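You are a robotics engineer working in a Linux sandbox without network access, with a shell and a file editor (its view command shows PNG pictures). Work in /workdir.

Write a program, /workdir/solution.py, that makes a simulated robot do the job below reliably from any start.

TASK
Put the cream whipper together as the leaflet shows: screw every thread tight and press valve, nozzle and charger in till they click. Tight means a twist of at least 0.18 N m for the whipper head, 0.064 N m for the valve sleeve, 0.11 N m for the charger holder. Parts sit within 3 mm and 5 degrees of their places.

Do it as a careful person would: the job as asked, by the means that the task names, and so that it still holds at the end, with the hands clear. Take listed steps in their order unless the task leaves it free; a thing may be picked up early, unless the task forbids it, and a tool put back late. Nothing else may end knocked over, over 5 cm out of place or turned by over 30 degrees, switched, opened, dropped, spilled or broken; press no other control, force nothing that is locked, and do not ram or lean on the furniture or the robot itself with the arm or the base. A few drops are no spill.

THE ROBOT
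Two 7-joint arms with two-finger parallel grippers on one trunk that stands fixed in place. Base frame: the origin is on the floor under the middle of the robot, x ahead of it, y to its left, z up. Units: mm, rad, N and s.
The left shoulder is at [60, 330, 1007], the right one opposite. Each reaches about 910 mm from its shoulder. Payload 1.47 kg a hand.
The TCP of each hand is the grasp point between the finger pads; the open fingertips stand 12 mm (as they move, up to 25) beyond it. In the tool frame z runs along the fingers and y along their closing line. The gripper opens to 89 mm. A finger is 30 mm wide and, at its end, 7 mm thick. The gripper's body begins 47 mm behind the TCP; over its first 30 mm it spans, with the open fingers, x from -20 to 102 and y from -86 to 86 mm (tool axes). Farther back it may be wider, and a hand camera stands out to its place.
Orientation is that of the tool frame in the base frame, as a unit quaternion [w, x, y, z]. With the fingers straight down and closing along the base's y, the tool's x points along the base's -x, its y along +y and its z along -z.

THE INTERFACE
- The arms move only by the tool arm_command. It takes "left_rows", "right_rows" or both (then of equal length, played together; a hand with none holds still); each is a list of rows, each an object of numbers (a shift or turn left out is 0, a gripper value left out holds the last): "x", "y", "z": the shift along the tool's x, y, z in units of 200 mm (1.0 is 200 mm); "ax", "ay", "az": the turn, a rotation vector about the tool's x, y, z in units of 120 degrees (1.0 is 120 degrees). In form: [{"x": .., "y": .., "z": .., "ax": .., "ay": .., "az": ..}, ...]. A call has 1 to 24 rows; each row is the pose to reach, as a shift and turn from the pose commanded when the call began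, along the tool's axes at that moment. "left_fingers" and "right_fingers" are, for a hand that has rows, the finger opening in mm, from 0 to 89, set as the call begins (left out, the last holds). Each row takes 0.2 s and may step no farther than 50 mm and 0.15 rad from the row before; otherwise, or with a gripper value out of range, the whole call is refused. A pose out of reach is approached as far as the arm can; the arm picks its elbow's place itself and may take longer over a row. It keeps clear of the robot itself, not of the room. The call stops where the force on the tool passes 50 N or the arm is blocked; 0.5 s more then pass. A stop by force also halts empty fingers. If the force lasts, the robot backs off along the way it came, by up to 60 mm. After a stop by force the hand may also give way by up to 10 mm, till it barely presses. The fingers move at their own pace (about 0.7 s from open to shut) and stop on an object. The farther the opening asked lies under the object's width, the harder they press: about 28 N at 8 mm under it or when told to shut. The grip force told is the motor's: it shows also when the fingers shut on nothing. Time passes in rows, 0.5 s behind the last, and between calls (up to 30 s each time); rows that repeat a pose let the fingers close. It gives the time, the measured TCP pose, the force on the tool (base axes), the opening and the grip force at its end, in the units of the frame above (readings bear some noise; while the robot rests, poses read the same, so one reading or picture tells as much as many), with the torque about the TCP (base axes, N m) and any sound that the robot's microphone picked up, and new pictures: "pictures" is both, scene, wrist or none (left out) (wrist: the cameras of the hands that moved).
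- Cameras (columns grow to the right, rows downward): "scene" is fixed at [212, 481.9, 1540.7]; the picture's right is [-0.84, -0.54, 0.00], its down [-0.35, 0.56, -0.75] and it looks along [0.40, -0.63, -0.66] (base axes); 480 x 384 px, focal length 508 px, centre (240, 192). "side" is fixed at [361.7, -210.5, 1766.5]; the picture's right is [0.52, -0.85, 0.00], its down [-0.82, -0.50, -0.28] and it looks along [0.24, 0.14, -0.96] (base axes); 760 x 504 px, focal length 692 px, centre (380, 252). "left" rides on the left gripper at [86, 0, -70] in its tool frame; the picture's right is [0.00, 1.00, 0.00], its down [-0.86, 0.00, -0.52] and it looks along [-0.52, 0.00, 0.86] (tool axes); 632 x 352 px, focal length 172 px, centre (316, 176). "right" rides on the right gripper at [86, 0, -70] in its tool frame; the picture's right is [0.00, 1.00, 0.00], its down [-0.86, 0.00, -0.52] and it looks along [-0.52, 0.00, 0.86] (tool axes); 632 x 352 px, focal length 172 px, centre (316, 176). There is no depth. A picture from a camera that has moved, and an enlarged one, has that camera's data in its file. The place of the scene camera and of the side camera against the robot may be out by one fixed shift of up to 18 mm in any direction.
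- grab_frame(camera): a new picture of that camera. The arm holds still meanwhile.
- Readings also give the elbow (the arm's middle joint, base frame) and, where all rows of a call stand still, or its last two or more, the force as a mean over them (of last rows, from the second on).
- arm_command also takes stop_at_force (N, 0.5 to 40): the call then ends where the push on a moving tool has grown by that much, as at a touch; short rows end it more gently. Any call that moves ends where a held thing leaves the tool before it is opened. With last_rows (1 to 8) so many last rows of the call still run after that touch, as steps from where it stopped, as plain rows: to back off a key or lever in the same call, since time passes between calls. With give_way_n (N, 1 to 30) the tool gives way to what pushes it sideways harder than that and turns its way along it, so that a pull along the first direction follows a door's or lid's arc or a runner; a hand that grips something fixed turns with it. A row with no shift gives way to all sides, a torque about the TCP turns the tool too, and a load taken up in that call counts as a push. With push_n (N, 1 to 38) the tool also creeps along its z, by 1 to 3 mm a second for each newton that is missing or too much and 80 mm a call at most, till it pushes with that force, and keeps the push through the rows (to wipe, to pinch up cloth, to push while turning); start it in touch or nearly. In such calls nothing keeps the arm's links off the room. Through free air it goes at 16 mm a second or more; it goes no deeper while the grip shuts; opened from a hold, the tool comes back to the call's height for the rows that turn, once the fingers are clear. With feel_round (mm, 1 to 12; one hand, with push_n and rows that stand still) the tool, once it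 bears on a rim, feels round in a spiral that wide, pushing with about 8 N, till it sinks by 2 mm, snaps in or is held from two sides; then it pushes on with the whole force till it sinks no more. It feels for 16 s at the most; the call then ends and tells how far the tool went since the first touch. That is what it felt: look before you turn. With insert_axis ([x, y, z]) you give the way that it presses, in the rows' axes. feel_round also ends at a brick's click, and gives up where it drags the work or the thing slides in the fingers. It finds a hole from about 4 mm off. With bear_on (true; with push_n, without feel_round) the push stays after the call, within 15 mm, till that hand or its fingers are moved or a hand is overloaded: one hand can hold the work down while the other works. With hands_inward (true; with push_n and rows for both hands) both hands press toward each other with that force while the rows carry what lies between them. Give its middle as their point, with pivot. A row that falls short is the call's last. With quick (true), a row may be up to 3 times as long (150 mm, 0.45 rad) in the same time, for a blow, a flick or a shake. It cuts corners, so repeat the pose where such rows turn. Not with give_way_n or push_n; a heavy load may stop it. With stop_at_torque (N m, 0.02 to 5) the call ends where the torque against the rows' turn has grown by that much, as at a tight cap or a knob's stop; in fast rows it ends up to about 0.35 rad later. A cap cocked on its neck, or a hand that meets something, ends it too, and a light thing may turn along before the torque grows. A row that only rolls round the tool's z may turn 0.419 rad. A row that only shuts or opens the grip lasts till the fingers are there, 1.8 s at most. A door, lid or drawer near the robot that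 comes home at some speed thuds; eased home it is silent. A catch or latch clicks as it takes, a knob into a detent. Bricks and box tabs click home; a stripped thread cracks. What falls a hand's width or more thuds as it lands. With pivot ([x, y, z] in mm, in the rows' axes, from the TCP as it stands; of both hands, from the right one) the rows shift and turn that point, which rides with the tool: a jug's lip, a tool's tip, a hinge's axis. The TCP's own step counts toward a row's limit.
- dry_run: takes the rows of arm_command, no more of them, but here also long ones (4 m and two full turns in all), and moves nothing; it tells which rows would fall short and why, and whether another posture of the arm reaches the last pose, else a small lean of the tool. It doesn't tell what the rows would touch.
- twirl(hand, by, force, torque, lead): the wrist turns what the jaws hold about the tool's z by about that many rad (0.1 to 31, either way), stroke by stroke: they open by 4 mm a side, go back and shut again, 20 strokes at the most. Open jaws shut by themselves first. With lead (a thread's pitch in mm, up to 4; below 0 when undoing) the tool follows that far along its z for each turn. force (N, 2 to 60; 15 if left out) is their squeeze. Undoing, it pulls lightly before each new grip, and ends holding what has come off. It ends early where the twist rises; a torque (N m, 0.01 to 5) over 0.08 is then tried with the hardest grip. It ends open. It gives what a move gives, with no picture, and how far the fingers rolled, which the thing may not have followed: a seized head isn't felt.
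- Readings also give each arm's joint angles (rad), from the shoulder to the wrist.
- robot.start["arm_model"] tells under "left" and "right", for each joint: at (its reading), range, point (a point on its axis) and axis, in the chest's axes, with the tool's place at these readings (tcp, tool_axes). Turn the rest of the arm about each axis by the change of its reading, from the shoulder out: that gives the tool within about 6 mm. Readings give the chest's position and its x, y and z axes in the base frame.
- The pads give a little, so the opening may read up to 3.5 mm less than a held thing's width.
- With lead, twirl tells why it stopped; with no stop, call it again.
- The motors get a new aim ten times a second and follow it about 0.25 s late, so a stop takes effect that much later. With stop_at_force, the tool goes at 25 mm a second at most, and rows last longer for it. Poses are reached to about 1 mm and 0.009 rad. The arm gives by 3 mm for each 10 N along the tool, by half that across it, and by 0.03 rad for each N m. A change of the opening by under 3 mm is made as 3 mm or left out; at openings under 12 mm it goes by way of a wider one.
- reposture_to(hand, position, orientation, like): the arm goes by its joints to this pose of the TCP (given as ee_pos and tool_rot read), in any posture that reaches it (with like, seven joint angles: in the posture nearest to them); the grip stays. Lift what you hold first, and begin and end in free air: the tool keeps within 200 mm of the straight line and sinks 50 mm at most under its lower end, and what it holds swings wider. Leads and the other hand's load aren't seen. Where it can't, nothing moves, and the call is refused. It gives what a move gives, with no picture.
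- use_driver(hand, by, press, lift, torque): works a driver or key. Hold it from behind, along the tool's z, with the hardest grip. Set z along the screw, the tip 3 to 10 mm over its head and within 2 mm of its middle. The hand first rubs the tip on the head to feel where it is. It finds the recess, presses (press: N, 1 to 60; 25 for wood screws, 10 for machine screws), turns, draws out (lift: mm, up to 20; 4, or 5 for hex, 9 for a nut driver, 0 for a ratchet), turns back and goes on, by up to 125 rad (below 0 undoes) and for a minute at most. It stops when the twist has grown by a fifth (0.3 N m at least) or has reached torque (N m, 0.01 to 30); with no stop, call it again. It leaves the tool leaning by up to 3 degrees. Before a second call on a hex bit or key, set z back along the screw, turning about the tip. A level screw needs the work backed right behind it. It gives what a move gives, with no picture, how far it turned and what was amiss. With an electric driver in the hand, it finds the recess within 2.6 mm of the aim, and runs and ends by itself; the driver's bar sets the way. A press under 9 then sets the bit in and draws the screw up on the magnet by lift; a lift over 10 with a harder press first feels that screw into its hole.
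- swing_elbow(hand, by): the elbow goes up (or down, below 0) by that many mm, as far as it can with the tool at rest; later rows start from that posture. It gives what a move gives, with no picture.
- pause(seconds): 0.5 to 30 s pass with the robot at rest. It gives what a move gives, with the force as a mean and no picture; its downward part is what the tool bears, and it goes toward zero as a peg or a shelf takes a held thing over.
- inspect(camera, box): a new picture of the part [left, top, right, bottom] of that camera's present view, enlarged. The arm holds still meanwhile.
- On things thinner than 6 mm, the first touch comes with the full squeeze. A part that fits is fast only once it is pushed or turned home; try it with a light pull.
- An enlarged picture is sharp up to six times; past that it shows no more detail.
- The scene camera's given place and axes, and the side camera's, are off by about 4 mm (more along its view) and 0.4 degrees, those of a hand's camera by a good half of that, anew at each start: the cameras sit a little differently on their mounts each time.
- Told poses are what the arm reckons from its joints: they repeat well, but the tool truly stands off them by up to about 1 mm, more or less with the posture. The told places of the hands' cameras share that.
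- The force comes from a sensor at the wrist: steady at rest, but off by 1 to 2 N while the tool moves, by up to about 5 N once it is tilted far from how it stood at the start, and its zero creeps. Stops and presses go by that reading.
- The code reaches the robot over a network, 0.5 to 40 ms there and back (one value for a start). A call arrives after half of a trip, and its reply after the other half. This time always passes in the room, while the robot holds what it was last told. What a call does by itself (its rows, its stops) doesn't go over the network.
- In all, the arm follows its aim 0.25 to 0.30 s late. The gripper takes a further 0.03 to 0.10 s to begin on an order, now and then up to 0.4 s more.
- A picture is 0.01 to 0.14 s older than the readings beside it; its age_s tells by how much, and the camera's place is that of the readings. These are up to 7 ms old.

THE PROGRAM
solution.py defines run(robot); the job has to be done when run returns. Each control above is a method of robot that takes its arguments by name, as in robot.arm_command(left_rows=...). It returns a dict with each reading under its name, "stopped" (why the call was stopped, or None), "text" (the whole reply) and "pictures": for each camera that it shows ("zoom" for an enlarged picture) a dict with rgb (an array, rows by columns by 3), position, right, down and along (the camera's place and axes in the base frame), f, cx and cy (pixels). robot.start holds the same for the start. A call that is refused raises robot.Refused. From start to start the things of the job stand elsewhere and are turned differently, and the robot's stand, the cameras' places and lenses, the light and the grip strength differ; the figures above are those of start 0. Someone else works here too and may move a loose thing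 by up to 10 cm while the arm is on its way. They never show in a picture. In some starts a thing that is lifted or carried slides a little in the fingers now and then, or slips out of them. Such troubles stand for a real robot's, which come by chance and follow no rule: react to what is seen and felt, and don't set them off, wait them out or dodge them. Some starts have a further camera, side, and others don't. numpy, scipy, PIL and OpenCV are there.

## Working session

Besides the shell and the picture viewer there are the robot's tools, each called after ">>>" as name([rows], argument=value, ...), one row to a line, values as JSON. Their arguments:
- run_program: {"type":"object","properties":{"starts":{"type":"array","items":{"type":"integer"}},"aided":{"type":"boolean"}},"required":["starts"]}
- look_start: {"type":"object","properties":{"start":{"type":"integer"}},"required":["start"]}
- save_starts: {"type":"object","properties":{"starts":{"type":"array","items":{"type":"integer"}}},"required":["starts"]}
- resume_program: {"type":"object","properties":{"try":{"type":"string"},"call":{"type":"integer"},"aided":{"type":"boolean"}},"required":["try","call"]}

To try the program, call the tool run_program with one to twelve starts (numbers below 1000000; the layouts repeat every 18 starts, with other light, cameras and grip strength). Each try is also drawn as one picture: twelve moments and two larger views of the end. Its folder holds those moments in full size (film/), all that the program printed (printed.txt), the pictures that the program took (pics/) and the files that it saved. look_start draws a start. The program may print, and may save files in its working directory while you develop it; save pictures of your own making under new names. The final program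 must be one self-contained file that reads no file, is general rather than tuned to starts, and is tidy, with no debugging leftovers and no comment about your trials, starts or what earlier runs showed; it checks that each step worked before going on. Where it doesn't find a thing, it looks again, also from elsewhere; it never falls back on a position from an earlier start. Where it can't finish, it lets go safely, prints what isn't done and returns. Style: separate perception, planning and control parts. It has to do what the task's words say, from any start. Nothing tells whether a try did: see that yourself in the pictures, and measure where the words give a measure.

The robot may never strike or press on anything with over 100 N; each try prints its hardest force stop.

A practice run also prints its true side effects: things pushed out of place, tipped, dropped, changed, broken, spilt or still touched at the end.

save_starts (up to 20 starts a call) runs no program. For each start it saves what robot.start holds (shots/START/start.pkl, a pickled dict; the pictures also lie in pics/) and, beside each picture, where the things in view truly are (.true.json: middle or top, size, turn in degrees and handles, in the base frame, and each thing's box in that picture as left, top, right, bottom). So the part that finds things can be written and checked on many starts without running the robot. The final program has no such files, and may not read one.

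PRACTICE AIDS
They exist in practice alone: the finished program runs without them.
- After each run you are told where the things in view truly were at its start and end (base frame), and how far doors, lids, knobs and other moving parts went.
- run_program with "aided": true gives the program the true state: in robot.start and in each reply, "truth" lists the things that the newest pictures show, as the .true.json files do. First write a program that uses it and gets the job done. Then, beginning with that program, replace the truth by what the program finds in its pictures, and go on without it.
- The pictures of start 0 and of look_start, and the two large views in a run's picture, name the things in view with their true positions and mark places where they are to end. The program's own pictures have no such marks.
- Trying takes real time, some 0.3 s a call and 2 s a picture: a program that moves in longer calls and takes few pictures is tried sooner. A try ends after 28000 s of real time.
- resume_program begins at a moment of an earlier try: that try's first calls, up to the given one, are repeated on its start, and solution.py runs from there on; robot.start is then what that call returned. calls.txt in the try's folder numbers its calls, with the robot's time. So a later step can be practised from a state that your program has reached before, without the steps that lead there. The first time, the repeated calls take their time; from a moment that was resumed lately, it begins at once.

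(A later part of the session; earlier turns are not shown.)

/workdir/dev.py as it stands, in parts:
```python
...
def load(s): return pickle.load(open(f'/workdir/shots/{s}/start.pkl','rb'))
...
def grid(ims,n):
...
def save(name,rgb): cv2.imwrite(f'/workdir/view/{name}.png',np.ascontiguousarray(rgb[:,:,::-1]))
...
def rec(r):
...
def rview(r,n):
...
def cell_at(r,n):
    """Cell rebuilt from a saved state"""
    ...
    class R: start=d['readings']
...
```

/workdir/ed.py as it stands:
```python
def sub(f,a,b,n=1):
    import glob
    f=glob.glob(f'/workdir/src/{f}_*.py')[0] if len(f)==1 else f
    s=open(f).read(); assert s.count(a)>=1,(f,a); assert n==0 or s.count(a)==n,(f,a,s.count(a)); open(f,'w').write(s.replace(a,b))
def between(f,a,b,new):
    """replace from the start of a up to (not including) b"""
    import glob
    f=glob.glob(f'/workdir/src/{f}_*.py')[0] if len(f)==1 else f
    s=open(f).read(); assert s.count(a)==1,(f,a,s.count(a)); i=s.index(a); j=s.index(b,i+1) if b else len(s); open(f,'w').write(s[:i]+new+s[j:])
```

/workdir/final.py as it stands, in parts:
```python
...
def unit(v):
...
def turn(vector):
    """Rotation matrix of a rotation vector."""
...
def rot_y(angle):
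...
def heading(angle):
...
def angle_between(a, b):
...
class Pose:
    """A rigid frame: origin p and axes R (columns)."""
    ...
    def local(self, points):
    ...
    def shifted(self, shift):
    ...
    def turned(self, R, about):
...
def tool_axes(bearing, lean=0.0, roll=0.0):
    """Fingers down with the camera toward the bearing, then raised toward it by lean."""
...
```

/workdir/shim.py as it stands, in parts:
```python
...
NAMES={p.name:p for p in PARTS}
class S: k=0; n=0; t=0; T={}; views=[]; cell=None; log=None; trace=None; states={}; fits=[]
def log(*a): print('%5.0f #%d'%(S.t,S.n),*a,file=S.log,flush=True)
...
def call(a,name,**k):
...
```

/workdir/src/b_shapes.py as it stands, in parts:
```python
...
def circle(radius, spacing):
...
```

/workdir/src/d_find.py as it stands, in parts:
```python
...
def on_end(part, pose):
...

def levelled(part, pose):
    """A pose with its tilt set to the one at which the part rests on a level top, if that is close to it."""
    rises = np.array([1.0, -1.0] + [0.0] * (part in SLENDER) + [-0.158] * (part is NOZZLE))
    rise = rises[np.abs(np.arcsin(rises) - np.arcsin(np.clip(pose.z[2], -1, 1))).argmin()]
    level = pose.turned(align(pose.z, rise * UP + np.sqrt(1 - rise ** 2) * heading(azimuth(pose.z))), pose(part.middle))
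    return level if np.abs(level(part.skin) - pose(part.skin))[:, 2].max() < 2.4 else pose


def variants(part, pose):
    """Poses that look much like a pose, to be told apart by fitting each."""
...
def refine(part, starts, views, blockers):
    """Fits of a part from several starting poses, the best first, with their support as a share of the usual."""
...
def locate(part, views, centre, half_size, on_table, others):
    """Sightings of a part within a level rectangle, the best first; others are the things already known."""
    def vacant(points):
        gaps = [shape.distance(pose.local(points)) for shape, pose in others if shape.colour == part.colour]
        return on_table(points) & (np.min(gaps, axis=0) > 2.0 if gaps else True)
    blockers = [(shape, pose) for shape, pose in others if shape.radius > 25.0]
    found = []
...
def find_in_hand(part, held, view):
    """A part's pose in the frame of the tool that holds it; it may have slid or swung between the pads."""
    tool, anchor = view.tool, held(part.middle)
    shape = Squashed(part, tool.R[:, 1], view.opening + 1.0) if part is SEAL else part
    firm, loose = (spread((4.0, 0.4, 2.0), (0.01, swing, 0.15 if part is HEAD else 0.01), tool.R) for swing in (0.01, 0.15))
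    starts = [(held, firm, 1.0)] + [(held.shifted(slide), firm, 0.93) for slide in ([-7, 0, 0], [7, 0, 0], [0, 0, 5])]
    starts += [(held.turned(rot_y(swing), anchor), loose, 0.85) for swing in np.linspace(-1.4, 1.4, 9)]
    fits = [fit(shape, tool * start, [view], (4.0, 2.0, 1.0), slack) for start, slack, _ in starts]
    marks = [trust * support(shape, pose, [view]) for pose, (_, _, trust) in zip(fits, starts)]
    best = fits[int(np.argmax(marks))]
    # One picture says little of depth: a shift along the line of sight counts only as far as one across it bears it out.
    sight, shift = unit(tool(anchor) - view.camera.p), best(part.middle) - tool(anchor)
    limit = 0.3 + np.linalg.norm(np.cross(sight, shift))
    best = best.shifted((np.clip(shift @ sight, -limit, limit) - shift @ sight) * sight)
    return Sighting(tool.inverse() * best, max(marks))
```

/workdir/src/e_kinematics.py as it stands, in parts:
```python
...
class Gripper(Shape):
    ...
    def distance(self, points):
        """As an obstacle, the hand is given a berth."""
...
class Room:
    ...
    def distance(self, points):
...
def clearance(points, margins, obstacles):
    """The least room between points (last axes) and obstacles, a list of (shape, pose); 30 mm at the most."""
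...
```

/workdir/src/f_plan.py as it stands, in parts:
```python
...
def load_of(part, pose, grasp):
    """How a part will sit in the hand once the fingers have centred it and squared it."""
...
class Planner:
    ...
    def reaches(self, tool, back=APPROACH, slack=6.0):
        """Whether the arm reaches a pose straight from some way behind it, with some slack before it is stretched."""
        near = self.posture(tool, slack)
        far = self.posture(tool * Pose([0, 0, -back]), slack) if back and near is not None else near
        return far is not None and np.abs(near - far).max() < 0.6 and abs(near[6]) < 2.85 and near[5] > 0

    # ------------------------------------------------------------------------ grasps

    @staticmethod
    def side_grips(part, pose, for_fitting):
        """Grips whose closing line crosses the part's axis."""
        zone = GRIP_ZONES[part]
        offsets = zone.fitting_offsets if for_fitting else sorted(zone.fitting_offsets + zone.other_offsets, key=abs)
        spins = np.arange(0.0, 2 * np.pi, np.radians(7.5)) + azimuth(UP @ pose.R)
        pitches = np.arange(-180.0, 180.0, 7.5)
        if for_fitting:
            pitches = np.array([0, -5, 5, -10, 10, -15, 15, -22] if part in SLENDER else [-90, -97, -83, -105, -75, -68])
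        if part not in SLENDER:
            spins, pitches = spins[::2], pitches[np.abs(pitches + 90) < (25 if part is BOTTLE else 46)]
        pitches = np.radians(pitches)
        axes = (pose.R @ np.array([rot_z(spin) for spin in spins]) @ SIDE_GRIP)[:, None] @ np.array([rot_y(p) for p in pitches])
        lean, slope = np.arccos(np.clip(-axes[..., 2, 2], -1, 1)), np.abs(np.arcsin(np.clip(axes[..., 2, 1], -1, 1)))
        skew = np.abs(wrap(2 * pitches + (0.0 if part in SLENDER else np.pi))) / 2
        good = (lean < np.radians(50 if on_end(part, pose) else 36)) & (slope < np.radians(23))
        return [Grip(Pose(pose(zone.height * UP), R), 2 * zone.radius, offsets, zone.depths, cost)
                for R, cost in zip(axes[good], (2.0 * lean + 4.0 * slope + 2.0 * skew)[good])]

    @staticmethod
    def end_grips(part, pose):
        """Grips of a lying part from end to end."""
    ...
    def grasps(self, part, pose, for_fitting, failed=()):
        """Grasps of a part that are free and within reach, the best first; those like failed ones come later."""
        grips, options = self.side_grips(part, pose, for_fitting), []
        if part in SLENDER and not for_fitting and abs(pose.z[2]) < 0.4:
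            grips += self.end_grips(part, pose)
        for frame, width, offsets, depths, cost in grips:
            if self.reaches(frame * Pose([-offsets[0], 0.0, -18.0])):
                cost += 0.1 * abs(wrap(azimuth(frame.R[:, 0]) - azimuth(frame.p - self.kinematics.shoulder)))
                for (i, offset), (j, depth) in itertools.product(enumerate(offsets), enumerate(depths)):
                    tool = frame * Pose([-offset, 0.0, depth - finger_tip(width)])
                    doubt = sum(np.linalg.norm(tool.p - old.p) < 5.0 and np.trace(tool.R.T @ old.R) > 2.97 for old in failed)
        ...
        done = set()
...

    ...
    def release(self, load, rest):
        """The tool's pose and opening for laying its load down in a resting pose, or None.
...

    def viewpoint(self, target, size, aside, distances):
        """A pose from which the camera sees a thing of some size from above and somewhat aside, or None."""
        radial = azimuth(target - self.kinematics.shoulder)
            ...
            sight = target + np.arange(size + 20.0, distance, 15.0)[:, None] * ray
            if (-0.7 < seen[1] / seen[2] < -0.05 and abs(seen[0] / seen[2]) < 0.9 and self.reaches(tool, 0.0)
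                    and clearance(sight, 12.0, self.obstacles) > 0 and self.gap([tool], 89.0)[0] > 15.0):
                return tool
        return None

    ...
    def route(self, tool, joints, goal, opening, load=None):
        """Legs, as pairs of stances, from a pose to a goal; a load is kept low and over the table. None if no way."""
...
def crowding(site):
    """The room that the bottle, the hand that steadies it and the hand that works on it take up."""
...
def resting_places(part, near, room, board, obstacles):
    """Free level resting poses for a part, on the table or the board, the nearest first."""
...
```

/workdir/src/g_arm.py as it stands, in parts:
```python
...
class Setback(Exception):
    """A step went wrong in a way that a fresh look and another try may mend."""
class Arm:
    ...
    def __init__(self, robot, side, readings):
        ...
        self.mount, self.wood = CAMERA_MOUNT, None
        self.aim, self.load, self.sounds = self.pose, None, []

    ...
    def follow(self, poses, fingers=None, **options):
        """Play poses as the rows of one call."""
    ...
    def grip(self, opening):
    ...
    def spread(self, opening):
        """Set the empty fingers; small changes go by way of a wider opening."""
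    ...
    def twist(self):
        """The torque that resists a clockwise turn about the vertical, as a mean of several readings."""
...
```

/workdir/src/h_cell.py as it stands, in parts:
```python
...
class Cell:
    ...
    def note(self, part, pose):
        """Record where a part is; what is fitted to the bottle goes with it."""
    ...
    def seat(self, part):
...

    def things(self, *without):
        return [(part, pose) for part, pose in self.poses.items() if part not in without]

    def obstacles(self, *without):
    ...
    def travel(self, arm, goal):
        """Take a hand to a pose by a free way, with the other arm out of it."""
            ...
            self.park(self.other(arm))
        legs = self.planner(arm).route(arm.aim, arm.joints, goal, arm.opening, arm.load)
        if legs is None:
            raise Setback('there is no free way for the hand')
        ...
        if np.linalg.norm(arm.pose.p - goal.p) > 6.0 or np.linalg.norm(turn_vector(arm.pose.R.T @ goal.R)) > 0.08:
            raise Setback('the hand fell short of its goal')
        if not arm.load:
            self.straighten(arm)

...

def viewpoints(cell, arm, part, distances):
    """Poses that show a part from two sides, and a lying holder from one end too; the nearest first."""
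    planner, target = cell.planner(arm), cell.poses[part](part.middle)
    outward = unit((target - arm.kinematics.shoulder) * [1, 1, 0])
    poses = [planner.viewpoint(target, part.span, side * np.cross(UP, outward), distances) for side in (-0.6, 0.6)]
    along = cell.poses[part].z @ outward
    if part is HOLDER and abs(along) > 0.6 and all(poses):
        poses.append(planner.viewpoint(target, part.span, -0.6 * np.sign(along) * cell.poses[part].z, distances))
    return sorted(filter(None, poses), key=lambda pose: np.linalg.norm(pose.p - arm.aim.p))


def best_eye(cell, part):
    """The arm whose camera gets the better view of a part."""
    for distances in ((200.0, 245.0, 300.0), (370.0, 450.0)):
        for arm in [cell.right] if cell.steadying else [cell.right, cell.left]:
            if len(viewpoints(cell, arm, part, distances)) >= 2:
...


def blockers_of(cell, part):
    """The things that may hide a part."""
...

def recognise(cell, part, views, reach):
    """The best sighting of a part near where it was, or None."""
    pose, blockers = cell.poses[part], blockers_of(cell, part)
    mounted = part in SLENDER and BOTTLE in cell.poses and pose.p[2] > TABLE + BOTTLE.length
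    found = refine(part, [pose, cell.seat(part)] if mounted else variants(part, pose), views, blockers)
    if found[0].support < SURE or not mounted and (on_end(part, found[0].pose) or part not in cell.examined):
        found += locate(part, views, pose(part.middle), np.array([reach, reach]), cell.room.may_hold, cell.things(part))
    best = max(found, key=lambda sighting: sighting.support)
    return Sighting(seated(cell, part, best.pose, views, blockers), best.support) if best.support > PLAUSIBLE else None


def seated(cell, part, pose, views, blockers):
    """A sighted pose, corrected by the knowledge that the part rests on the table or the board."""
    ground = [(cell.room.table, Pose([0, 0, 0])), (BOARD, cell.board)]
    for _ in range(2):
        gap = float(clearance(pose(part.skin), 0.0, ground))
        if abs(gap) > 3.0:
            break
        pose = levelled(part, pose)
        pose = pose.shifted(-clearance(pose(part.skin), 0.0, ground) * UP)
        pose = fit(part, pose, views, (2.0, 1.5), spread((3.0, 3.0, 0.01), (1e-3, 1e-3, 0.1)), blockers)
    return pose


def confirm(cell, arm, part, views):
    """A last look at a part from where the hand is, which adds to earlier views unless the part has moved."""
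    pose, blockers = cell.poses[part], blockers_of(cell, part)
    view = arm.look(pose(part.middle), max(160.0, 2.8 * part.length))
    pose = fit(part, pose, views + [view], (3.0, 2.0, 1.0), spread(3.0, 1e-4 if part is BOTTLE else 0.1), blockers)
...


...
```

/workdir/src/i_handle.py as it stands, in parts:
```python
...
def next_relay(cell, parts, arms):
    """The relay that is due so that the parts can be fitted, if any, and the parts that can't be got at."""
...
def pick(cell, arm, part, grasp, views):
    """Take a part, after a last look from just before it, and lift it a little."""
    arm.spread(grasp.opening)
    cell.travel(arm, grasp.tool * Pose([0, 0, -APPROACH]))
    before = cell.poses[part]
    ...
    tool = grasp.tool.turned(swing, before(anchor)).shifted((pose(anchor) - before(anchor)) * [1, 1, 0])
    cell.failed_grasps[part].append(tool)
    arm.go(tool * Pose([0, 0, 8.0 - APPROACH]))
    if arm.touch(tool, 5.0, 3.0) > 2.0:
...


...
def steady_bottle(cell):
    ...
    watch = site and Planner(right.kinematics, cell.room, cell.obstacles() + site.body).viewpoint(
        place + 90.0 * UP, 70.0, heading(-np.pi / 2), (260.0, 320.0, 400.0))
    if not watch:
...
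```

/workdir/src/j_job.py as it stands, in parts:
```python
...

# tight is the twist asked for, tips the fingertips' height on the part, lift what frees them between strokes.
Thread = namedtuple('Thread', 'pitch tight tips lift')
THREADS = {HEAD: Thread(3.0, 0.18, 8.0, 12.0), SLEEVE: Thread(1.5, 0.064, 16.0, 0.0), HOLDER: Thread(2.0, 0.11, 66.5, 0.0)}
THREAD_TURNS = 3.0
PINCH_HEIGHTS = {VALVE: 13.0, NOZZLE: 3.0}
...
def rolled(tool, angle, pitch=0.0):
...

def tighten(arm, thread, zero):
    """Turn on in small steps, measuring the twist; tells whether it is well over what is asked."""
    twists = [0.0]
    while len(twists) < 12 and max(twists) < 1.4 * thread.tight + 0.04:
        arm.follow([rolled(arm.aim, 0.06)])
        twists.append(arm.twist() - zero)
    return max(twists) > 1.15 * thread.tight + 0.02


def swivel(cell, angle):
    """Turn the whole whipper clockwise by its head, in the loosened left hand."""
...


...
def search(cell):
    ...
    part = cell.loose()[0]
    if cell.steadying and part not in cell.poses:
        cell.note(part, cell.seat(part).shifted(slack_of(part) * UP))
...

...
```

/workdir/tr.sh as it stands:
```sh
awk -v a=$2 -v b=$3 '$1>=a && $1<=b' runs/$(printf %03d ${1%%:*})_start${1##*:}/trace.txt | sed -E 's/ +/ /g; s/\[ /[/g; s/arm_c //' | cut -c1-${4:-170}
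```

```bash
cd /workdir && python - <<'E'
from ed import *
# A: viewpoints at which a hand did not arrive are shunned
sub('g',"self.aim, self.load, self.sounds = self.pose, None, []","self.aim, self.load = self.pose, None\n        self.sounds, self.missed_goals = [], []")
sub('h',"""        legs = self.planner(arm).route(arm.aim, arm.joints, goal, arm.opening, arm.load)
""","""        arm.missed_goals.append(goal)
        legs = self.planner(arm).route(arm.aim, arm.joints, goal, arm.opening, arm.load)
""")
sub('h',"""            raise Setback('the hand fell short of its goal')
""","""            raise Setback('the hand fell short of its goal')
        arm.missed_goals.pop()
""")
sub('f','''    def viewpoint(self, target, size, aside, distances):
        """A pose from which the camera sees a thing of some size from above and somewhat aside, or None."""''',
'''    def viewpoint(self, target, size, aside, distances, shunned):
        """A pose from which the camera sees a thing of some size from above and somewhat aside, or None."""''')
sub('f',"""            if (-0.7 < seen[1] / seen[2] < -0.05 and abs(seen[0] / seen[2]) < 0.9 and self.reaches(tool, 0.0)
""","""            if (-0.7 < seen[1] / seen[2] < -0.05 and abs(seen[0] / seen[2]) < 0.9 and self.reaches(tool, 0.0)
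                    and all(np.linalg.norm(tool.p - pose.p) > 70.0 for pose in shunned)
""")
between('h',"def viewpoints(","def best_eye",'''def viewpoints(cell, arm, part, distances):
    """Poses that show a part from two sides, and a lying holder from one end too; the nearest first."""
    planner, pose = cell.planner(arm), cell.poses[part]

    def from_side(aside):
        return planner.viewpoint(pose(part.middle), part.span, 0.6 * aside, distances, arm.missed_goals)

    outward = unit((pose(part.middle) - arm.kinematics.shoulder) * [1, 1, 0])
    tools = [from_side(side * np.cross(UP, outward)) for side in (-1, 1)]
    if part is HOLDER and abs(pose.z @ outward) > 0.6 and all(tools):
        tools.append(from_side(-np.sign(pose.z @ outward) * pose.z))
    return sorted(filter(None, tools), key=lambda tool: np.linalg.norm(tool.p - arm.aim.p))


''')
sub('i',"heading(-np.pi / 2), (260.0, 320.0, 400.0))","heading(-np.pi / 2), (260.0, 320.0, 400.0), right.missed_goals)")
sub('i',"""    arm.spread(grasp.opening)
    cell.travel(arm, grasp.tool""","""    cell.failed_grasps[part].append(grasp.tool)
    arm.spread(grasp.opening)
    cell.travel(arm, grasp.tool""")
sub('i',"""    cell.failed_grasps[part].append(tool)
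""","")
# B
sub('d',"""        gaps = [shape.distance(pose.local(points)) for shape, pose in others if shape.colour == part.colour]
        return on_table(points) & (np.min(gaps, axis=0) > 2.0 if gaps else True)
""","""        apart = [shape.distance(pose.local(points)) > 0.6 * min(part.radius, part.length / 2) for shape, pose in others]
        return np.all([on_table(points)] + apart, axis=0)
""")
sub('h',"""    if found[0].support < SURE or not mounted and (on_end(part, found[0].pose) or part not in cell.examined):
""","""    doubtful = found[0].support < SURE or on_end(part, found[0].pose) or part not in cell.examined
    if found[0].support < PLAUSIBLE if mounted else doubtful:
""")
sub('j',"    if cell.steadying and part not in cell.poses:","    if cell.site and BOTTLE in cell.poses and part not in cell.poses:")
# in-hand trust, head steps
sub('d',"loose, 0.85)","loose, 0.74)")
E
python lg.py 41 26 225 330 | cut -c1-150 | head -60
```

```text
== 041_start26
227  see bottle at [ 637.5 -267. 847.5] tilt0 az-0 ERR[-0.5 0. 0.5] t0 s1.01 [224, 227]
231  see bottle at [ 637.6 -267. 847.5] tilt0 az-0 ERR[-0.4 -0. 0.5] t0 s1.00 [229, 231]
231  whipper s0.62 bottle at [ 637.7 -267. 847.5] tilt0 az-0 ERR[-0.3 0. 0.5] t0
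237  whipper s0.63 bottle at [ 637.2 -266.6 847.5] tilt0 az-0 ERR[-0.8 0.4 0.5] t0
239  steady w62.0 f28.3 [ 637.7 -266.9 780. ]
243  see seal at [617. -27.5 795. ] tilt0 az-0 ERR[-0. -0.5 -0. ] t0 s1.02 [241, 243]
243 PICK right seal cost0.0 open55 lean0
246  confirm seal at [617. -27.5 795. ] tilt0 az-0 ERR[-0. -0.5 -0. ] t0
250  holds w27.3 f2.7
250  route 3 6s [616.8 -27.5 841.4] [ 591.5 -305.1 960. ]
251  heard thud in ['travel', 'put_on', 'fit_next']
251  STOP stopped in row 23 (right hand): the held thing left the tool ['travel', 'put_on', 'fit_next']
251 >> Setback: stopped in row 23 (right hand): the held thing left the tool.
253  see seal NONE [253]
255  see seal at [ 658.4 -352.4 774. ] tilt3 az1 ERR[ 1.4 2.6 -11. ] t180 s0.71 [255]
259  see seal at [ 656.7 -352.7 782.5] tilt8 az0 ERR[-0.3 2.3 -2.5] t180 s0.73 [257, 259]
263  see seal at [ 656.5 -354.6 777.6] tilt1 az1 ERR[-0.5 0.4 -7.4] t180 s0.73 [261, 263]
267  see seal at [ 656.4 -354.6 777.4] tilt0 az1 ERR[-0.6 0.4 -7.6] t180 s0.73 [265, 267]
279  see charger at [ 580.4 -121.1 789. ] tilt90 az-8 ERR[-0.6 -0.1 0. ] t90 s1.03 [276, 279]
279 PICK right charger cost0.1 open31 lean0
282  confirm charger at [ 580.8 -121.2 789. ] tilt90 az-8 ERR[-0.2 -0.2 0. ] t90
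286  holds w17.6 f24.0
286 PUT [ 596. -368.5 789. ]
287  STOP stopped in row 17 (right hand): the held thing left the tool ['travel', 'put_down', 'relay']
287 >> Setback: stopped in row 17 (right hand): the held thing left the tool.
293  see charger at [ 561.2 -176.1 788.9] tilt90 az-87 ERR[ 0.2 -0.1 -0.1] t90 s1.04 [290, 293]
297  see charger at [ 561.7 -176.3 788.9] tilt90 az-87 ERR[ 0.7 -0.3 -0.1] t90 s1.11 [295, 297]
301  see charger at [ 561.4 -176.3 788.9] tilt90 az-87 ERR[ 0.4 -0.3 -0.1] t90 s1.13 [299, 301]
301 PICK right charger cost0.1 open31 lean0
304  confirm charger at [ 561.4 -176. 788.9] tilt90 az-87 ERR[ 0.4 -0. -0.1] t90
308  holds w18.0 f23.7
308 PUT [ 576. -368.5 789. ]
309  STOP stopped in row 6 (right hand): the held thing left the tool ['travel', 'put_down', 'relay']
309 >> Setback: stopped in row 6 (right hand): the held thing left the tool.
314  see charger at [ 535.7 -239.3 788.9] tilt90 az-90 ERR[-0.3 -0.3 -0.1] t90 s1.11 [311, 314]
319  see charger at [ 535.5 -238.6 788.9] tilt90 az-90 ERR[-0.5 0.4 -0.1] t90 s1.11 [316, 319]
319 PICK right charger cost0.1 open31 lean0
322  confirm charger at [ 535.7 -238.6 788.9] tilt90 az-89 ERR[-0.3 0.4 -0.1] t90
326  holds w17.6 f22.9
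326 PUT [ 596. -388.5 789. ]
```

```bash
cd /workdir && cat rc.py && cat > t_seal.py <<'E'
from dev import *
from j_job import *
import glob,sys
for d in sorted(glob.glob('runs/04[1]_start*')):
    r=d.split('/')[-1]; R=rec(r); out=[]
    for k,name,ns,res in R['fits']:
        if name!='seal' or not res: continue
        vs=[rview(r,n) for n in ns]; pose=Pose(*res); t=vs[-1].e['truth'].get('seal')
        if pose.p[2]>880: continue
        m=pose(SEAL.middle); up=Pose(m-SEAL.middle); dn=up.turned(turn([np.pi,0,0]),m)
        a,b=(refine(SEAL,[p],vs,[])[0] for p in(up,dn))
        out.append('t%d up%.2f dn%.2f(z%.0f)'%(t['tilt'],a.support,b.support,b.pose(SEAL.middle)[2]-t['centre'][2]))
    print(r,' | '.join(out))
E
python t_seal.py
```

```text
"""regression of recognise on table parts: python rc.py run start.."""
import sys,glob,time
from dev import *
from j_job import *
import shim,io
for s in sys.argv[2:]:
    r='%03d_start%s'%(int(sys.argv[1]),s); R=rec(r); out=[]; t0=time.time(); k=0
    for kind,name,ns,res in R['fits']:
        part=shim.NAMES[name]
        if part not in SLENDER or not res or res[0][2]>900: continue
        V=[rview(r,n) for n in ns]; c=cell_at(r,ns[0]); shim.S.log=io.StringIO(); c.poses={shim.NAMES[k]:Pose(*q) for k,q in V[0].e['poses'].items()}; c.examined=set()
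        new=shim.H.recognise(c,part,V,60.); old=Pose(*res); T=V[-1].e['truth'].get(name); k+=1
        if not new or angle_between(new.pose.z,old.z)>.15 or np.linalg.norm(new.pose.p-old.p)>2:
            shim.S.T=V[-1].e['truth']; shim.S.n=ns[-1]; print(r,ns,'OLD',shim.err(part,old),'NEW',new and (shim.err(part,new.pose),round(new.support,2)),flush=True)
    print(r,k,'%.1fs each'%((time.time()-t0)/k),flush=True)
041_start18 t0 up1.01 dn1.04(z7) | t0 up1.02 dn1.03(z6)
041_start19 t0 up1.01 dn1.04(z6) | t0 up1.01 dn1.04(z6) | t0 up1.01 dn1.04(z6) | t0 up1.02 dn1.03(z6)
041_start20 t0 up1.01 dn1.04(z7) | t0 up1.00 dn1.04(z6)
041_start21 t0 up1.00 dn1.04(z7) | t0 up1.01 dn1.04(z6)
041_start22 t0 up1.01 dn1.04(z7) | t0 up1.02 dn1.04(z7)
041_start23 t0 up1.01 dn1.04(z6) | t0 up1.00 dn1.04(z7)
041_start24 t0 up1.01 dn1.04(z7) | t0 up1.03 dn1.04(z7)
041_start25 t37 up0.86 dn0.84(z2) | t37 up0.87 dn0.78(z1)
041_start26 t25 up1.01 dn1.01(z5) | t25 up1.01 dn1.03(z5) | t0 up1.01 dn1.04(z7) | t0 up1.02 dn1.04(z7) | t180 up0.70 dn0.91(z-4) | t180 up0.70 dn1.04(z-1) | t180 up0.73 dn1.04(z-0) | t180 up0.72 dn1.03(z-1) | t180 up0.77 dn1.04(z1) | t180 up0.72 dn1.04(z-0) | t180 up0.72 dn1.03(z-0) | t180 up0.79 dn1.04(z1) | t180 up0.75 dn1.04(z0) | t180 up0.72 dn1.04(z-0) | t180 up0.76 dn1.04(z1) | t180 up0.86 dn1.04(z2) | t180 up0.78 dn1.03(z1) | t180 up0.72 dn1.04(z-0)
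041_start27 t0 up1.01 dn1.04(z7) | t0 up1.01 dn1.04(z6) | t0 up1.01 dn1.04(z6) | t0 up1.02 dn1.04(z7)
041_start31 t0 up1.01 dn1.04(z7) | t0 up0.87 dn0.89(z8)
041_start32 t0 up1.01 dn1.03(z8) | t0 up1.01 dn1.04(z7) | t0 up1.00 dn1.04(z7) | t0 up1.01 dn1.04(z7)
```

```bash
cd /workdir && python - <<'E'
from ed import *
between('h',"def recognise(","def confirm(",'''def recognise(cell, part, views, reach):
    """The best sighting of a part near where it was, or None."""
    pose, blockers = cell.poses[part], blockers_of(cell, part)
    mounted = part in SLENDER and BOTTLE in cell.poses and pose.p[2] > TABLE + BOTTLE.length
    found = refine(part, [pose, cell.seat(part)] if mounted else variants(part, pose), views, blockers)
    doubtful = found[0].support < SURE or on_end(part, found[0].pose) or part not in cell.examined
    if found[0].support < PLAUSIBLE if mounted else doubtful:
        found += locate(part, views, pose(part.middle), np.array([reach, reach]), cell.room.may_hold, cell.things(part))
    best = max(found, key=lambda sighting: sighting.support)
    if part is SEAL:
        # From above it looks alike either way up; the height of its flange tells.
        flipped = refine(part, [best.pose * Pose([0, 0, 17.0], rot_y(np.pi))], views, blockers)[0]
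        best = min(best, flipped, key=lambda sighting: abs(cell.headroom(part, sighting.pose)) - sighting.pose.z[2])
    return Sighting(seated(cell, part, best.pose, views, blockers), best.support) if best.support > PLAUSIBLE else None


def seated(cell, part, pose, views, blockers):
    """A sighted pose, corrected by the knowledge that the part rests on the table or the board."""
    for _ in range(2):
        if abs(cell.headroom(part, pose)) > 3.0:
            break
        pose = levelled(part, pose)
        pose = pose.shifted(-cell.headroom(part, pose) * UP)
        pose = fit(part, pose, views, (2.0, 1.5), spread((3.0, 3.0, 0.01), (1e-3, 1e-3, 0.1)), blockers)
    return pose


''')
sub('h','headroom','ground_gap',0)
sub('h','''    def things(self, *without):''','''    def ground_gap(self, part, pose):
        """How far a part in some pose would be from resting on the table or the board."""
        return float(clearance(pose(part.skin), 0.0, [(self.room.table, Pose([0, 0, 0])), (BOARD, self.board)]))

    def things(self, *without):''')
sub('d','''def levelled(''','''def overturned(part, pose):
    return part in (SEAL, HEAD) and pose.z[2] < 0.5


def levelled(''')
sub('f','''    @staticmethod
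    def end_grips(''','''    @staticmethod
    def righting_grips(part, pose):
        """Slanting grips of an overturned disc, by which it can be given a quarter turn toward upright."""
        grips = []
        for closing, lean in itertools.product(pose(circle(1.0, 0.25)) - pose.p, np.radians([50.0, -50.0, 42.0, -42.0])):
            along = turn(lean * closing) @ unit(closing[2] * closing - UP)
            frame = Pose(pose(part.middle), np.stack([np.cross(closing, along), closing, along], 1))
            if abs(closing[2]) < 0.3 and -along @ pose.z > pose.z[2]:
                cost = 2.0 * angle_between(-along, pose.z) + 4.0 * abs(closing[2])
                grips.append(Grip(frame, 2 * part.radius, (0.0, 7.0, -7.0, 12.0, -12.0), (10.0, 5.0, 2.5, 1.0), cost))
        return grips

    @staticmethod
    def end_grips(''')
sub('f','''            grips += self.end_grips(part, pose)
''','''            grips += self.end_grips(part, pose)
        if overturned(part, pose):
            grips = [] if for_fitting else self.righting_grips(part, pose)
''')
between('j','def tighten(','def swivel','''def tighten(arm, thread, zero):
    """Turn on in small steps, measuring the twist; tells whether it is well over what is asked."""
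    twists = [0.0]
    while len(twists) < 0.7 / thread.step and max(twists) < 1.4 * thread.tight + 0.04:
        arm.follow([rolled(arm.aim, thread.step)])
        twists.append(arm.twist() - zero)
    return max(twists) > 1.15 * thread.tight + 0.02


''')
between('j','# tight is the twist','THREAD_TURNS =','''# tight is the twist asked for, step the turn between two measurings of it, tips the fingertips' height on the part,
# lift what frees them between strokes.
Thread = namedtuple('Thread', 'pitch tight step tips lift')
THREADS = {HEAD: Thread(3.0, 0.18, 0.035, 8.0, 12.0), SLEEVE: Thread(1.5, 0.064, 0.06, 16.0, 0.0),
           HOLDER: Thread(2.0, 0.11, 0.06, 66.5, 0.0)}
''')
E
cat >> shim.py <<'E'
def fault(name,lean,height,times=1,skip=0):
    """dev: instead of fitting a part, tip it over above a free place and let it fall"""
    f=J.put_on; left=[times]
    def w(c):
        a=c.right; part=a.load.part
        if part.name!=name or not left[0]: return f(c)
        left[0]-=1
        for rest in resting_places(part,np.array([c.room.front+150,-380.,780]),c.room,c.board,c.obstacles()+crowding(c.site))[::7]:
            for b in (0.,.5,-.5,1.):
                R=tool_axes(b,np.radians(lean)); t=Pose(rest.p+height*UP-R@a.load.held(part.middle),R); pl=c.planner(a)
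                if pl.reaches(t,0.) and pl.gap([t],89.,a.load)[0]>3 and pl.route(a.aim,a.joints,t,a.opening,a.load):
                    log('FAULT',t.p); c.travel(a,t); a.grip(85.); a.call('pause',seconds=2.); raise Setback('injected drop')
        log('no fault pose'); return f(c)
    J.put_on=w
E
cat > solution.py <<'E'
import sys; sys.path[:0]=['/workdir']
import shim
def run(robot):
    k=int(abs(robot.start['left_ee_pos'][0])*10)
    shim.fault('seal',115,150); shim.fault('head',(95,120)[k%2],(70,170)[k%2])
    shim.run(robot)
E
cat > t_seal2.py <<'E'
from dev import *
from j_job import *
import shim,io,time
r='041_start26'
for ns in ([255],[257,259],[261,263],[241,243]):
    V=[rview(r,n) for n in ns]; c=cell_at(r,ns[0]); c.poses={shim.NAMES[k]:Pose(*q) for k,q in V[0].e['poses'].items()}
    shim.S.T=V[-1].e['truth']; shim.S.n=ns[-1]
    s=shim.H.recognise(c,SEAL,V,60.)
    if ns[0]==261:
        c.note(SEAL,s.pose); t=time.time(); plan,stuck=next_relay(c,[SEAL],[c.right]); sys.stdout.write('%s %s %.1f\n'%(plan,stuck,time.time()-t))
        g=plan.grasp; L=load_of(SEAL,s.pose,g); rel=c.planner(c.right,SEAL).release(L,plan.rest)
        sys.stdout.write(str([g.tool.local(s.pose(SEAL.middle)),g.tool.z,rel.tool.z,(rel.tool*L.held).z,rel.cost])+'\n')
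E
python t_seal2.py
```

```text
    0 #255   see seal at [ 658.4 -352.   780.8] tilt177 az-74 ERR[ 1.4  3.  -4.2] t180 s0.91 [255]
    0 #259   see seal at [ 656.6 -354.9  785. ] tilt180 az-85 ERR[-0.4  0.1 -0. ] t180 s1.04 [257, 259]
    0 #263   see seal at [ 656.4 -354.6  785. ] tilt180 az-151 ERR[-0.6  0.4 -0. ] t180 s1.03 [261, 263]
Relay(part=<b_shapes.Part object at 0x7f79af36f890>, arm=<g_arm.Arm object at 0x7f79af34b650>, grasp=Grasp(tool=<a_geometry.Pose object at 0x7f79a9b9deb0>, opening=55.0, width=42.0, cost=np.float64(6.31227647508324)), rest=<a_geometry.Pose object at 0x7f79a9bc4470>) [] 0.5
[array([-12. ,   0. ,  21.3]), array([ 0.6,  0.5, -0.6]), array([ 0.5,  0.6, -0.7]), array([0.6, 0.8, 0.1]), 10.0]
    0 #243   see seal at [617.  -27.5 795. ] tilt0 az-0 ERR[-0.  -0.5 -0. ] t0 s1.02 [241, 243]
```

>>> run_program(starts=[36,37,38,39], aided=true)

```text
start 36: the program ran to its end; ended at 648 s after 508 calls; force stops 0; side effects: whip head was dropped, not set down; picture: runs/042_start36/film.png
truly, at the start (base frame, mm): whipper bottle middle [659.0, -172.0, 847.0], turned -69.0 degrees; red seal middle [489.0, -59.0, 785.0], turned 77.0 degrees; whipper head middle [666.0, -51.0, 802.0], turned -10.0 degrees; blue valve middle [707.0, 148.0, 787.0], turned 72.0 degrees; valve sleeve middle [546.0, -48.0, 791.0], turned -157.0 degrees; star nozzle middle [686.0, 213.0, 788.0], turned 165.0 degrees; cream charger middle [561.0, 47.0, 799.0], turned 178.0 degrees; charger holder middle [647.0, 53.0, 804.0], turned -111.0 degrees
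truly, at the end (base frame, mm): whipper bottle middle [579.0, -335.0, 847.0], turned -69.0 degrees; red seal middle [580.0, -335.0, 913.0], turned 24.0 degrees; whipper head middle [820.0, -605.0, 86.0], turned -102.0 degrees; blue valve middle [610.0, 0.0, 797.0], turned -90.0 degrees; valve sleeve middle [568.0, -79.0, 791.0], turned 90.0 degrees; star nozzle middle [611.0, -121.0, 788.0], turned 90.0 degrees; cream charger middle [561.0, 47.0, 799.0], turned 178.0 degrees; charger holder middle [629.0, -181.0, 794.0], turned -90.0 degrees; whipper parts board middle [595.0, 75.0, 794.0], turned -90.0 degrees; leaflet middle [846.0, -148.0, 913.0], turned -90.0 degrees; kitchen scale tare button middle [754.0, 115.0, 799.0], slid to -0.0 (shut 0.0, open 2.0)
truly, parts that move: kitchen scale tare button slides from 0 (shut) to 2 (open) mm: -0 at the start, -0 to -0 on the way, -0 at the end; blender speed dial turns from 0 (shut) to 135 (open) degrees: 0 at the start, 0 to 0 on the way, 0 at the end; pulse button slides from 0 (shut) to 3 (open) mm: -0 at the start, -0 to -0 on the way, -0 at the end

start 37: the program ran to its end; ended at 872 s after 656 calls; force stops 0; side effects: none; picture: runs/042_start37/film.png
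truly, at the start (base frame, mm): whipper bottle middle [708.0, -292.0, 847.0], turned -96.0 degrees; red seal middle [531.0, -135.0, 785.0], turned -108.0 degrees; whipper head middle [686.0, -177.0, 800.0], turned 105.0 degrees; blue valve middle [600.0, -190.0, 787.0], turned 87.0 degrees; valve sleeve middle [693.0, 129.0, 791.0], turned 126.0 degrees; star nozzle middle [609.0, 109.0, 788.0], turned 143.0 degrees; cream charger middle [542.0, 27.0, 789.0], turned 171.0 degrees; charger holder middle [726.0, 74.0, 803.0], turned 98.0 degrees; freezer door middle [718.0, 558.0, 1265.0], turned to 0.0 degrees (shut 0.0, open 112.0)
truly, at the end (base frame, mm): whipper bottle middle [626.0, -306.0, 847.0], turned -95.0 degrees; red seal middle [626.0, -305.0, 913.0], turned 165.0 degrees; whipper head middle [533.0, -664.0, 800.0], turned -80.0 degrees; blue valve middle [677.0, -98.0, 797.0], turned -90.0 degrees; valve sleeve middle [634.0, 24.0, 801.0], turned -1.0 degrees; star nozzle middle [596.0, -18.0, 798.0], turned 180.0 degrees; cream charger middle [715.0, -259.0, 789.0], turned 135.0 degrees; charger holder middle [675.0, -398.0, 794.0], turned 90.0 degrees; whipper parts board middle [648.0, -33.0, 794.0], turned -92.0 degrees; kitchen scale tare button middle [804.0, 15.0, 799.0], slid to -0.0 (shut 0.0, open 2.0)
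truly, parts that move: freezer door turns from 0 (shut) to 112 (open) degrees: 0 at the start, 0 to 0 on the way, 0 at the end; kitchen scale tare button slides from 0 (shut) to 2 (open) mm: -0 at the start, -0 to -0 on the way, -0 at the end; blender speed dial turns from 0 (shut) to 135 (open) degrees: 0 at the start, 0 to 0 on the way, 0 at the end; pulse button slides from 0 (shut) to 3 (open) mm: -0 at the start, -0 to -0 on the way, -0 at the end

start 38: the program ran to its end; ended at 225 s after 306 calls; force stops 0; side effects: none; picture: runs/042_start38/film.png
truly, at the start (base frame, mm): whipper bottle middle [611.0, -212.0, 847.0], turned -86.0 degrees; red seal middle [491.0, -156.0, 785.0], turned 5.0 degrees; whipper head middle [612.0, -6.0, 810.0], turned 124.0 degrees; blue valve middle [466.0, 182.0, 787.0], turned 81.0 degrees; valve sleeve middle [671.0, -85.0, 791.0], turned 152.0 degrees; star nozzle middle [465.0, 89.0, 798.0], turned -19.0 degrees; cream charger middle [553.0, 183.0, 789.0], turned -9.0 degrees; charger holder middle [660.0, 106.0, 793.0], turned -13.0 degrees; whipper parts board middle [545.0, 25.0, 794.0], turned -90.0 degrees
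truly, at the end (base frame, mm): whipper bottle middle [600.0, -351.0, 811.0], turned -177.0 degrees; red seal middle [491.0, -156.0, 785.0], turned 5.0 degrees; whipper head middle [612.0, -6.0, 810.0], turned 124.0 degrees; blue valve middle [466.0, 182.0, 787.0], turned 81.0 degrees; valve sleeve middle [671.0, -85.0, 791.0], turned 152.0 degrees; star nozzle middle [465.0, 89.0, 798.0], turned -19.0 degrees; cream charger middle [553.0, 183.0, 789.0], turned -9.0 degrees; charger holder middle [660.0, 106.0, 793.0], turned -13.0 degrees; whipper parts board middle [545.0, 25.0, 794.0], turned -90.0 degrees; kitchen scale tare button middle [704.0, 65.0, 799.0], slid to -0.0 (shut 0.0, open 2.0); leaflet middle [805.0, -215.0, 913.0], turned -90.0 degrees; kitchen scale middle [790.0, 120.0, 789.0], turned -90.0 degrees; freezer door middle [618.0, 608.0, 1265.0], turned to 0.0 degrees (shut 0.0, open 112.0)
truly, parts that move: freezer door turns from 0 (shut) to 112 (open) degrees: 0 at the start, 0 to 0 on the way, 0 at the end; kitchen scale tare button slides from 0 (shut) to 2 (open) mm: -0 at the start, -0 to -0 on the way, -0 at the end

start 39: the program ran to its end; ended at 627 s after 526 calls; force stops 0; side effects: whip head on the floor; picture: runs/042_start39/film.png
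truly, at the start (base frame, mm): whipper bottle middle [711.0, -235.0, 847.0], turned -111.0 degrees; red seal middle [662.0, -58.0, 795.0], turned 132.0 degrees; whipper head middle [664.0, -138.0, 800.0], turned 89.0 degrees; blue valve middle [511.0, 136.0, 787.0], turned 127.0 degrees; valve sleeve middle [618.0, 160.0, 791.0], turned -20.0 degrees; star nozzle middle [531.0, 66.0, 788.0], turned -8.0 degrees; cream charger middle [671.0, 179.0, 789.0], turned -131.0 degrees; charger holder middle [556.0, -113.0, 794.0], turned -127.0 degrees
truly, at the end (base frame, mm): whipper bottle middle [629.0, -304.0, 847.0], turned -112.0 degrees; red seal middle [629.0, -304.0, 913.0], turned -6.0 degrees; whipper head middle [-168.0, -873.0, 20.0], turned 176.0 degrees; blue valve middle [598.0, 30.0, 797.0], turned -135.0 degrees; valve sleeve middle [596.0, -31.0, 801.0], turned -180.0 degrees; star nozzle middle [698.0, -210.0, 788.0], turned -90.0 degrees; cream charger middle [678.0, -389.0, 789.0], turned 45.0 degrees; charger holder middle [556.0, -113.0, 794.0], turned -127.0 degrees; whipper parts board middle [645.0, 27.0, 794.0], turned -89.0 degrees; kitchen scale tare button middle [804.0, 65.0, 799.0], slid to -0.0 (shut 0.0, open 2.0)
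truly, parts that move: kitchen scale tare button slides from 0 (shut) to 2 (open) mm: -0 at the start, -0 to -0 on the way, -0 at the end; blender speed dial turns from 0 (shut) to 135 (open) degrees: 0 at the start, 0 to 0 on the way, 0 at the end
```

```bash
cd /workdir && python lg.py 42 | cut -c1-1500; python lg.py 42 38 30 130 | cut -c1-160 | head -50
```

```text
== 042_start36
bot0.0 > valL0.0 > sle1.2 > nozL0.1 > hol0.8 > sea0.5 <#194 route None 41s [491.2 -57.5 831. ] [ 590.5 -530.9 920.1]> <#194 route None 43s [491.2 -57.5 831. ] [ 570.5 -530.9 920.1]> <#194 route None 42s [491.2 -57.5 831. ] [ 590.5 -550.9 920.1]> <#194 route None 37s [491.2 -57.5 831. ] [ 590.5 -530.9 920.1]> <#194 route None 44s [491.2 -57.5 831. ] [ 550.5 -550.9 920.1]> <#197 heard thud in ['grip', 'fit_next', 'advance']> <#198 !injected drop.> sea0.0 [SE#226] hea0.1 <#238 route None 41s [664.1 -59.5 835.1] [ 557.9 -526.8 942.1]> <#241 heard thud in ['grip', 'fit_next', 'advance']> <#242 heard thud, thud in ['fit_next', 'advance', 'run']> <#242 !injected drop.> <#249 see head NONE [247, 249]> <#253 see head NONE [251, 253]> <#253 !the head is not where it was.> <#257 see head NONE [255, 257]> <#262 see head NONE [259, 262]> <#262 SURVEY> <#323 !not found: head.> <#328 see head NONE [325, 328]> <#333 see head NONE [330, 333]> <#333 SURVEY> <#385 !not found: head.> <#390 see head NONE [387, 390]> <#395 see head NONE [392, 395]> <#452 see head NONE [449, 452]> <#457 see head NONE [454, 457]> <#508 END real 872s cpu 353s>
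== 042_start37
bot0.0 > sea0.0 > val0.0 > sleL1.1 > noz0.0 > cha0.7 <#174 !the fingers met something on their way to the charger.> cha0.9 <#183 !the fingers met something on their way to the charger.> cha1.0 chaL1.5 > cha0.2 > holL2.3 > hol0.4 > sea0.0 <#326 route None 40s [613.9 -97.3 841.4] [ 595.5 -526.9 920.9]> <#329 heard thud in ['grip', 'fit_next', 'advance']> <#330 !injected drop.> sea2.6 > sea0.0 [SE#372] hea0.1 <#388 heard thud in ['grip', 'fit_next', 'advance']> <#389 !injected drop.> <#395 see head NONE [393, 395]> <#400 see head NONE [397, 400]> <#400 !the head is not where it was.> <#404 see head NONE [402, 404]> <#410 see head NONE [407, 410]> <#410 SURVEY> <#471 !not found: head.> <#476 see head NONE [473, 476]> <#481 see head NONE [478, 481]> <#481 SURVEY> <#533 !not found: head.> <#538 see head NONE [535, 538]> <#543 see head NONE [540, 543]> <#599 see head NONE [596, 599]> <#604 see head NONE [601, 604]> <#656 END real 864s cpu 208s>
== 042_start38
bot0.0 <#72 STOP stopped in row 2 (right hand): the held thing left the tool ['go', 'pick', 'move_bottle']> <#72 !stopped in row 2 (right hand): the held thing left the tool.> <#73 STOP stopped in row 1 (right hand): the held thing left the tool ['go', 'get_clear', 'recover']> bot0.0 > <#86 STOP stopped in row 6 (right hand): the held thing left the tool ['travel', 'put_down', 'move_bottle']> <#86 !stopped in row 6 (right hand): the held thing left the tool.> <#91 see bottle NONE [89, 91]> <#97 see bottle NONE [94, 97]> <#97 !the bottle is not where it was.> <#97 SURVEY> <#150 !not found: bottle.> <#150 SURVEY> <#202 !not found: bottle.> <#306 END real 220s cpu 50s>
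== 042_start39
bot0.0 > val0.0 > sle1.7 > noz0.1 > chaL0.0 > cha0.1 > sea0.0 <#210 route None 48s [661.5 -58.5 841.2] [ 598.8 -540.2 920.3]> <#213 heard thud in ['grip', 'fit_next', 'advance']> <#214 !injected drop.> <#219 see seal NONE [217, 219]> sea0.0 [SE#245] hea0.0 <#259 heard thud in ['grip', 'fit_next', 'advance']> <#260 heard thud, thud in ['fit_next', 'advance', 'run']> <#260 !injected drop.> <#267 see head NONE [264, 267]> <#271 see head NONE [269, 271]> <#271 !the head is not where it was.> <#275 see head NONE [273, 275]> <#281 see head NONE [278, 281]> <#281 SURVEY> <#340 !not found: head.> <#345 see head NONE [342, 345]> <#350 see head NONE [347, 350]> <#350 SURVEY> <#402 !not found: head.> <#407 see head NONE [404, 407]> <#412 see head NONE [409, 412]> <#469 see head NONE [466, 469]> <#474 see head NONE [471, 474]> <#526 END real 674s cpu 176s>
== 042_start38
32  see seal at [ 491.4 -156.1 785. ] tilt0 az-0 ERR[ 0.4 -0.1 0. ] t0 s1.01 [29, 32]
36  see sleeve at [671.2 -84.2 791. ] tilt90 az63 ERR[ 0.2 0.8 -0. ] t90 s1.06 [34, 36]
41  see head at [611.6 -5.9 810. ] tilt0 az124 ERR[-0.4 0.1 -0. ] t0 dyaw-0 s0.98 [38, 41]
47  see holder at [659.8 106.1 793.4] tilt90 az77 ERR[-0.2 0.1 0.4] t90 s1.02 [43, 45, 47]
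52  see nozzle at [464.7 89. 799. ] tilt90 az-108 ERR[-0.3 0. 1. ] t90 s0.98 [49, 52]
56  see valve at [465.9 181.8 786.7] tilt90 az-9 ERR[-0.1 -0.2 -0.3] t90 s1.06 [54, 56]
60  see charger at [552.7 182.3 788.9] tilt90 az-99 ERR[-0.3 -0.7 -0.1] t90 s1.09 [58, 60]
65  see bottle at [ 610.2 -211.7 847.5] tilt0 az0 ERR[-0.8 0.3 0.5] t0 s1.09 [62, 65]
65 PICK right bottle cost0.0 open55 lean0
68  confirm bottle at [ 610.3 -211.7 847.5] tilt0 az0 ERR[-0.7 0.3 0.5] t0
72  STOP stopped in row 2 (right hand): the held thing left the tool ['go', 'pick', 'move_bottle']
72 >> Setback: stopped in row 2 (right hand): the held thing left the tool.
73  STOP stopped in row 1 (right hand): the held thing left the tool ['go', 'get_clear', 'recover']
78  see bottle at [ 610.9 -213.4 847.5] tilt0 az-0 ERR[-0.1 0.6 0.5] t0 s1.08 [76, 78]
78 PICK right bottle cost0.0 open55 lean0
81  confirm bottle at [ 610.9 -213.6 847.5] tilt0 az0 ERR[-0.1 0.4 0.5] t0
85  holds w42.4 f28.3
85 PUT [ 528.4 -380.2 847.5]
86  STOP stopped in row 6 (right hand): the held thing left the tool ['travel', 'put_down', 'move_bottle']
86 >> Setback: stopped in row 6 (right hand): the held thing left the tool.
91  see bottle NONE [89, 91]
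97  see bottle NONE [94, 97]
97 >> Setback: the bottle is not where it was.
97 SURVEY
```

```bash
cd /workdir && ./tr.sh 42:38 69 88 200; ./tr.sh 35:2 60 100 200 | grep -B2 -A3 "left the tool"; ./tr.sh 36:12 60 130 200 | grep -B2 -A2 "left the tool";  python - <<'E'
from dev import *
ims=[rview('042_start38',n).rgb for n in (89,91,94,97)]+[rview('042_start37',n).rgb for n in (332,)] if 0 else [rview('042_start38',n).rgb for n in (89,94)]
save('a',grid(ims,2))
E
```

```text
69 84.2 r go<pick<move_bottle p[610.6 -211.5 960. ] b19 l0 dq0.10 F[-0.1 0.2 0.1] Tz0.000 w54.8/0.1 
70 87.4 r touch<pick<move_bottle p[610.3 -211.1 922.9] b19 l0 dq0.10 F[-0.1 0.1 0.1] Tz0.000 w54.8/0.2 
71 88.3 r grip<pick<move_bottle p[610.4 -211.3 923.1] b19 l0 dq0.10 F[0.1 -0.5 0.5] Tz0.000 w42.4/27.8 
72 90.2 r go<pick<move_bottle p[611.1 -211.2 940. ] b19 l0 dq0.10 F[-0.6 0.1 0.4] Tz0.000 w32.1/0.0 the held thing left the tool 
73 90.8 r go<get_clear<recover p[611. -211. 945.6] b19 l0 dq0.10 F[0. 0.3 0. ] Tz0.000 w32.1/0.0 the held thing left the tool 
74 92.8 r go<get_clear<recover p[611.4 -211. 990. ] b19 l0 dq0.10 F[0. 0.1 -0.2] Tz0.000 w32.1/0.0 
75 94.2 r travel<examine<move_bottle p[503.8 -130.8 925.8] b12 l17 dq0.20 F[-0.3 0. 0.2] Tz-0.010 w32.1/0.0 
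77 95.9 r travel<examine<move_bottle p[547.9 -330.2 926.3] b12 l17 dq0.08 F[-0.2 -0.1 0. ] Tz0.000 w32.1/0.0 
79 97.5 r grip<spread<pick p[547.9 -329.6 926.4] b12 l17 dq0.08 F[-0.3 0.3 0.1] Tz-0.010 w54.8/0.0 
80 99.7 r travel<pick<move_bottle p[610.9 -214.5 967.5] b19 l0 dq0.03 F[0. 0.4 -0.1] Tz0.010 w54.8/0.1 
82 101.6 r go<pick<move_bottle p[610.6 -213.4 958.9] b19 l0 dq0.03 F[-0.2 0.2 -0.1] Tz-0.010 w54.8/0.0 
83 104.7 r touch<pick<move_bottle p[610.7 -213.4 922. ] b19 l0 dq0.03 F[-0.3 0.2 0.2] Tz0.000 w54.8/0.0 
84 105.7 r grip<pick<move_bottle p[610.6 -213.5 922.3] b19 l0 dq0.03 F[-0.1 -0.3 0.8] Tz0.000 w42.4/27.8 
85 106.6 r go<pick<move_bottle p[610.5 -213.9 936.3] b19 l0 dq0.03 F[-0.3 0.3 -2.3] Tz-0.010 w42.4/28.3 
86 108.3 r travel<put_down<move_bottle p[553.1 -327.1 937.1] b19 l0 dq0.04 F[-0.3 0.2 0.2] Tz0.010 w31.6/0.4 the held thing left the tool 
87 110.3 r go<get_clear<recover p[553.7 -327.9 986.7] b19 l0 dq0.04 F[-0.1 0.2 -0.2] Tz0.000 w31.6/0.2 
88 112.6 r travel<examine<move_bottle p[467.8 -429.3 926.3] b0 l17 dq0.18 F[-0.1 0.6 0.2] Tz-0.020 w31.6/0.1 
69 73.9 r grip<pick<move_bottle p[610.9 -211.6 922.8] b10 l0 dq0.03 F[0.1 -0.5 0.5] Tz0.000 w42.9/23.9 
70 74.9 r go<pick<move_bottle p[610.9 -211.1 938.4] b10 l0 dq0.03 F[-1.4 -1.9 5.4] Tz-0.020 w41.4/2.3 
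71 75.9 r travel<put_down<move_bottle p[609.3 -214.2 940.9] b10 l0 dq0.03 F[0.2 -0.2 0. ] Tz-0.010 w31.8/0.1 the held thing left the tool 
72 77.9 r go<get_clear<recover p[608.6 -214.2 991.1] b10 l0 dq0.03 F[0. -0.2 -0.3] Tz-0.010 w31.8/0.0 
73 79.3 r travel<examine<move_bottle p[545. -331.3 926.5] b12 l17 dq0.13 F[0. -0.2 -0.1] Tz0.010 w31.8/0.0 
75 81.7 r travel<examine<move_bottle p[503.5 -133.5 926.3] b12 l17 dq0.17 F[0.3 -0.1 0. ] Tz0.010 w31.8/0.2 
67 73.6 r grip<pick<move_bottle p[685.7 -60.8 922.4] b21 l7 dq0.01 F[0.2 -0.2 0.3] Tz-0.020 w42.9/27.9 
68 74.6 r go<pick<move_bottle p[685.1 -60.8 936.6] b21 l7 dq0.01 F[-0.4 0.5 -2.8] Tz-0.030 w42.9/28.1 
69 77.1 r travel<put_down<move_bottle p[634.2 -272.4 937.3] b21 l8 dq0.07 F[0.1 0.2 0.1] Tz-0.020 w32.0/0.2 the held thing left the tool 
70 79.1 r go<get_clear<recover p[633.5 -272.3 987.8] b21 l7 dq0.07 F[-0.1 0.1 0. ] Tz-0.020 w32.0/0.0 
71 80.8 r travel<examine<move_bottle p[558.2 -382.3 926.3] b6 l17 dq0.17 F[-0.1 0.3 0.2] Tz-0.030 w32.0/0.0 
```

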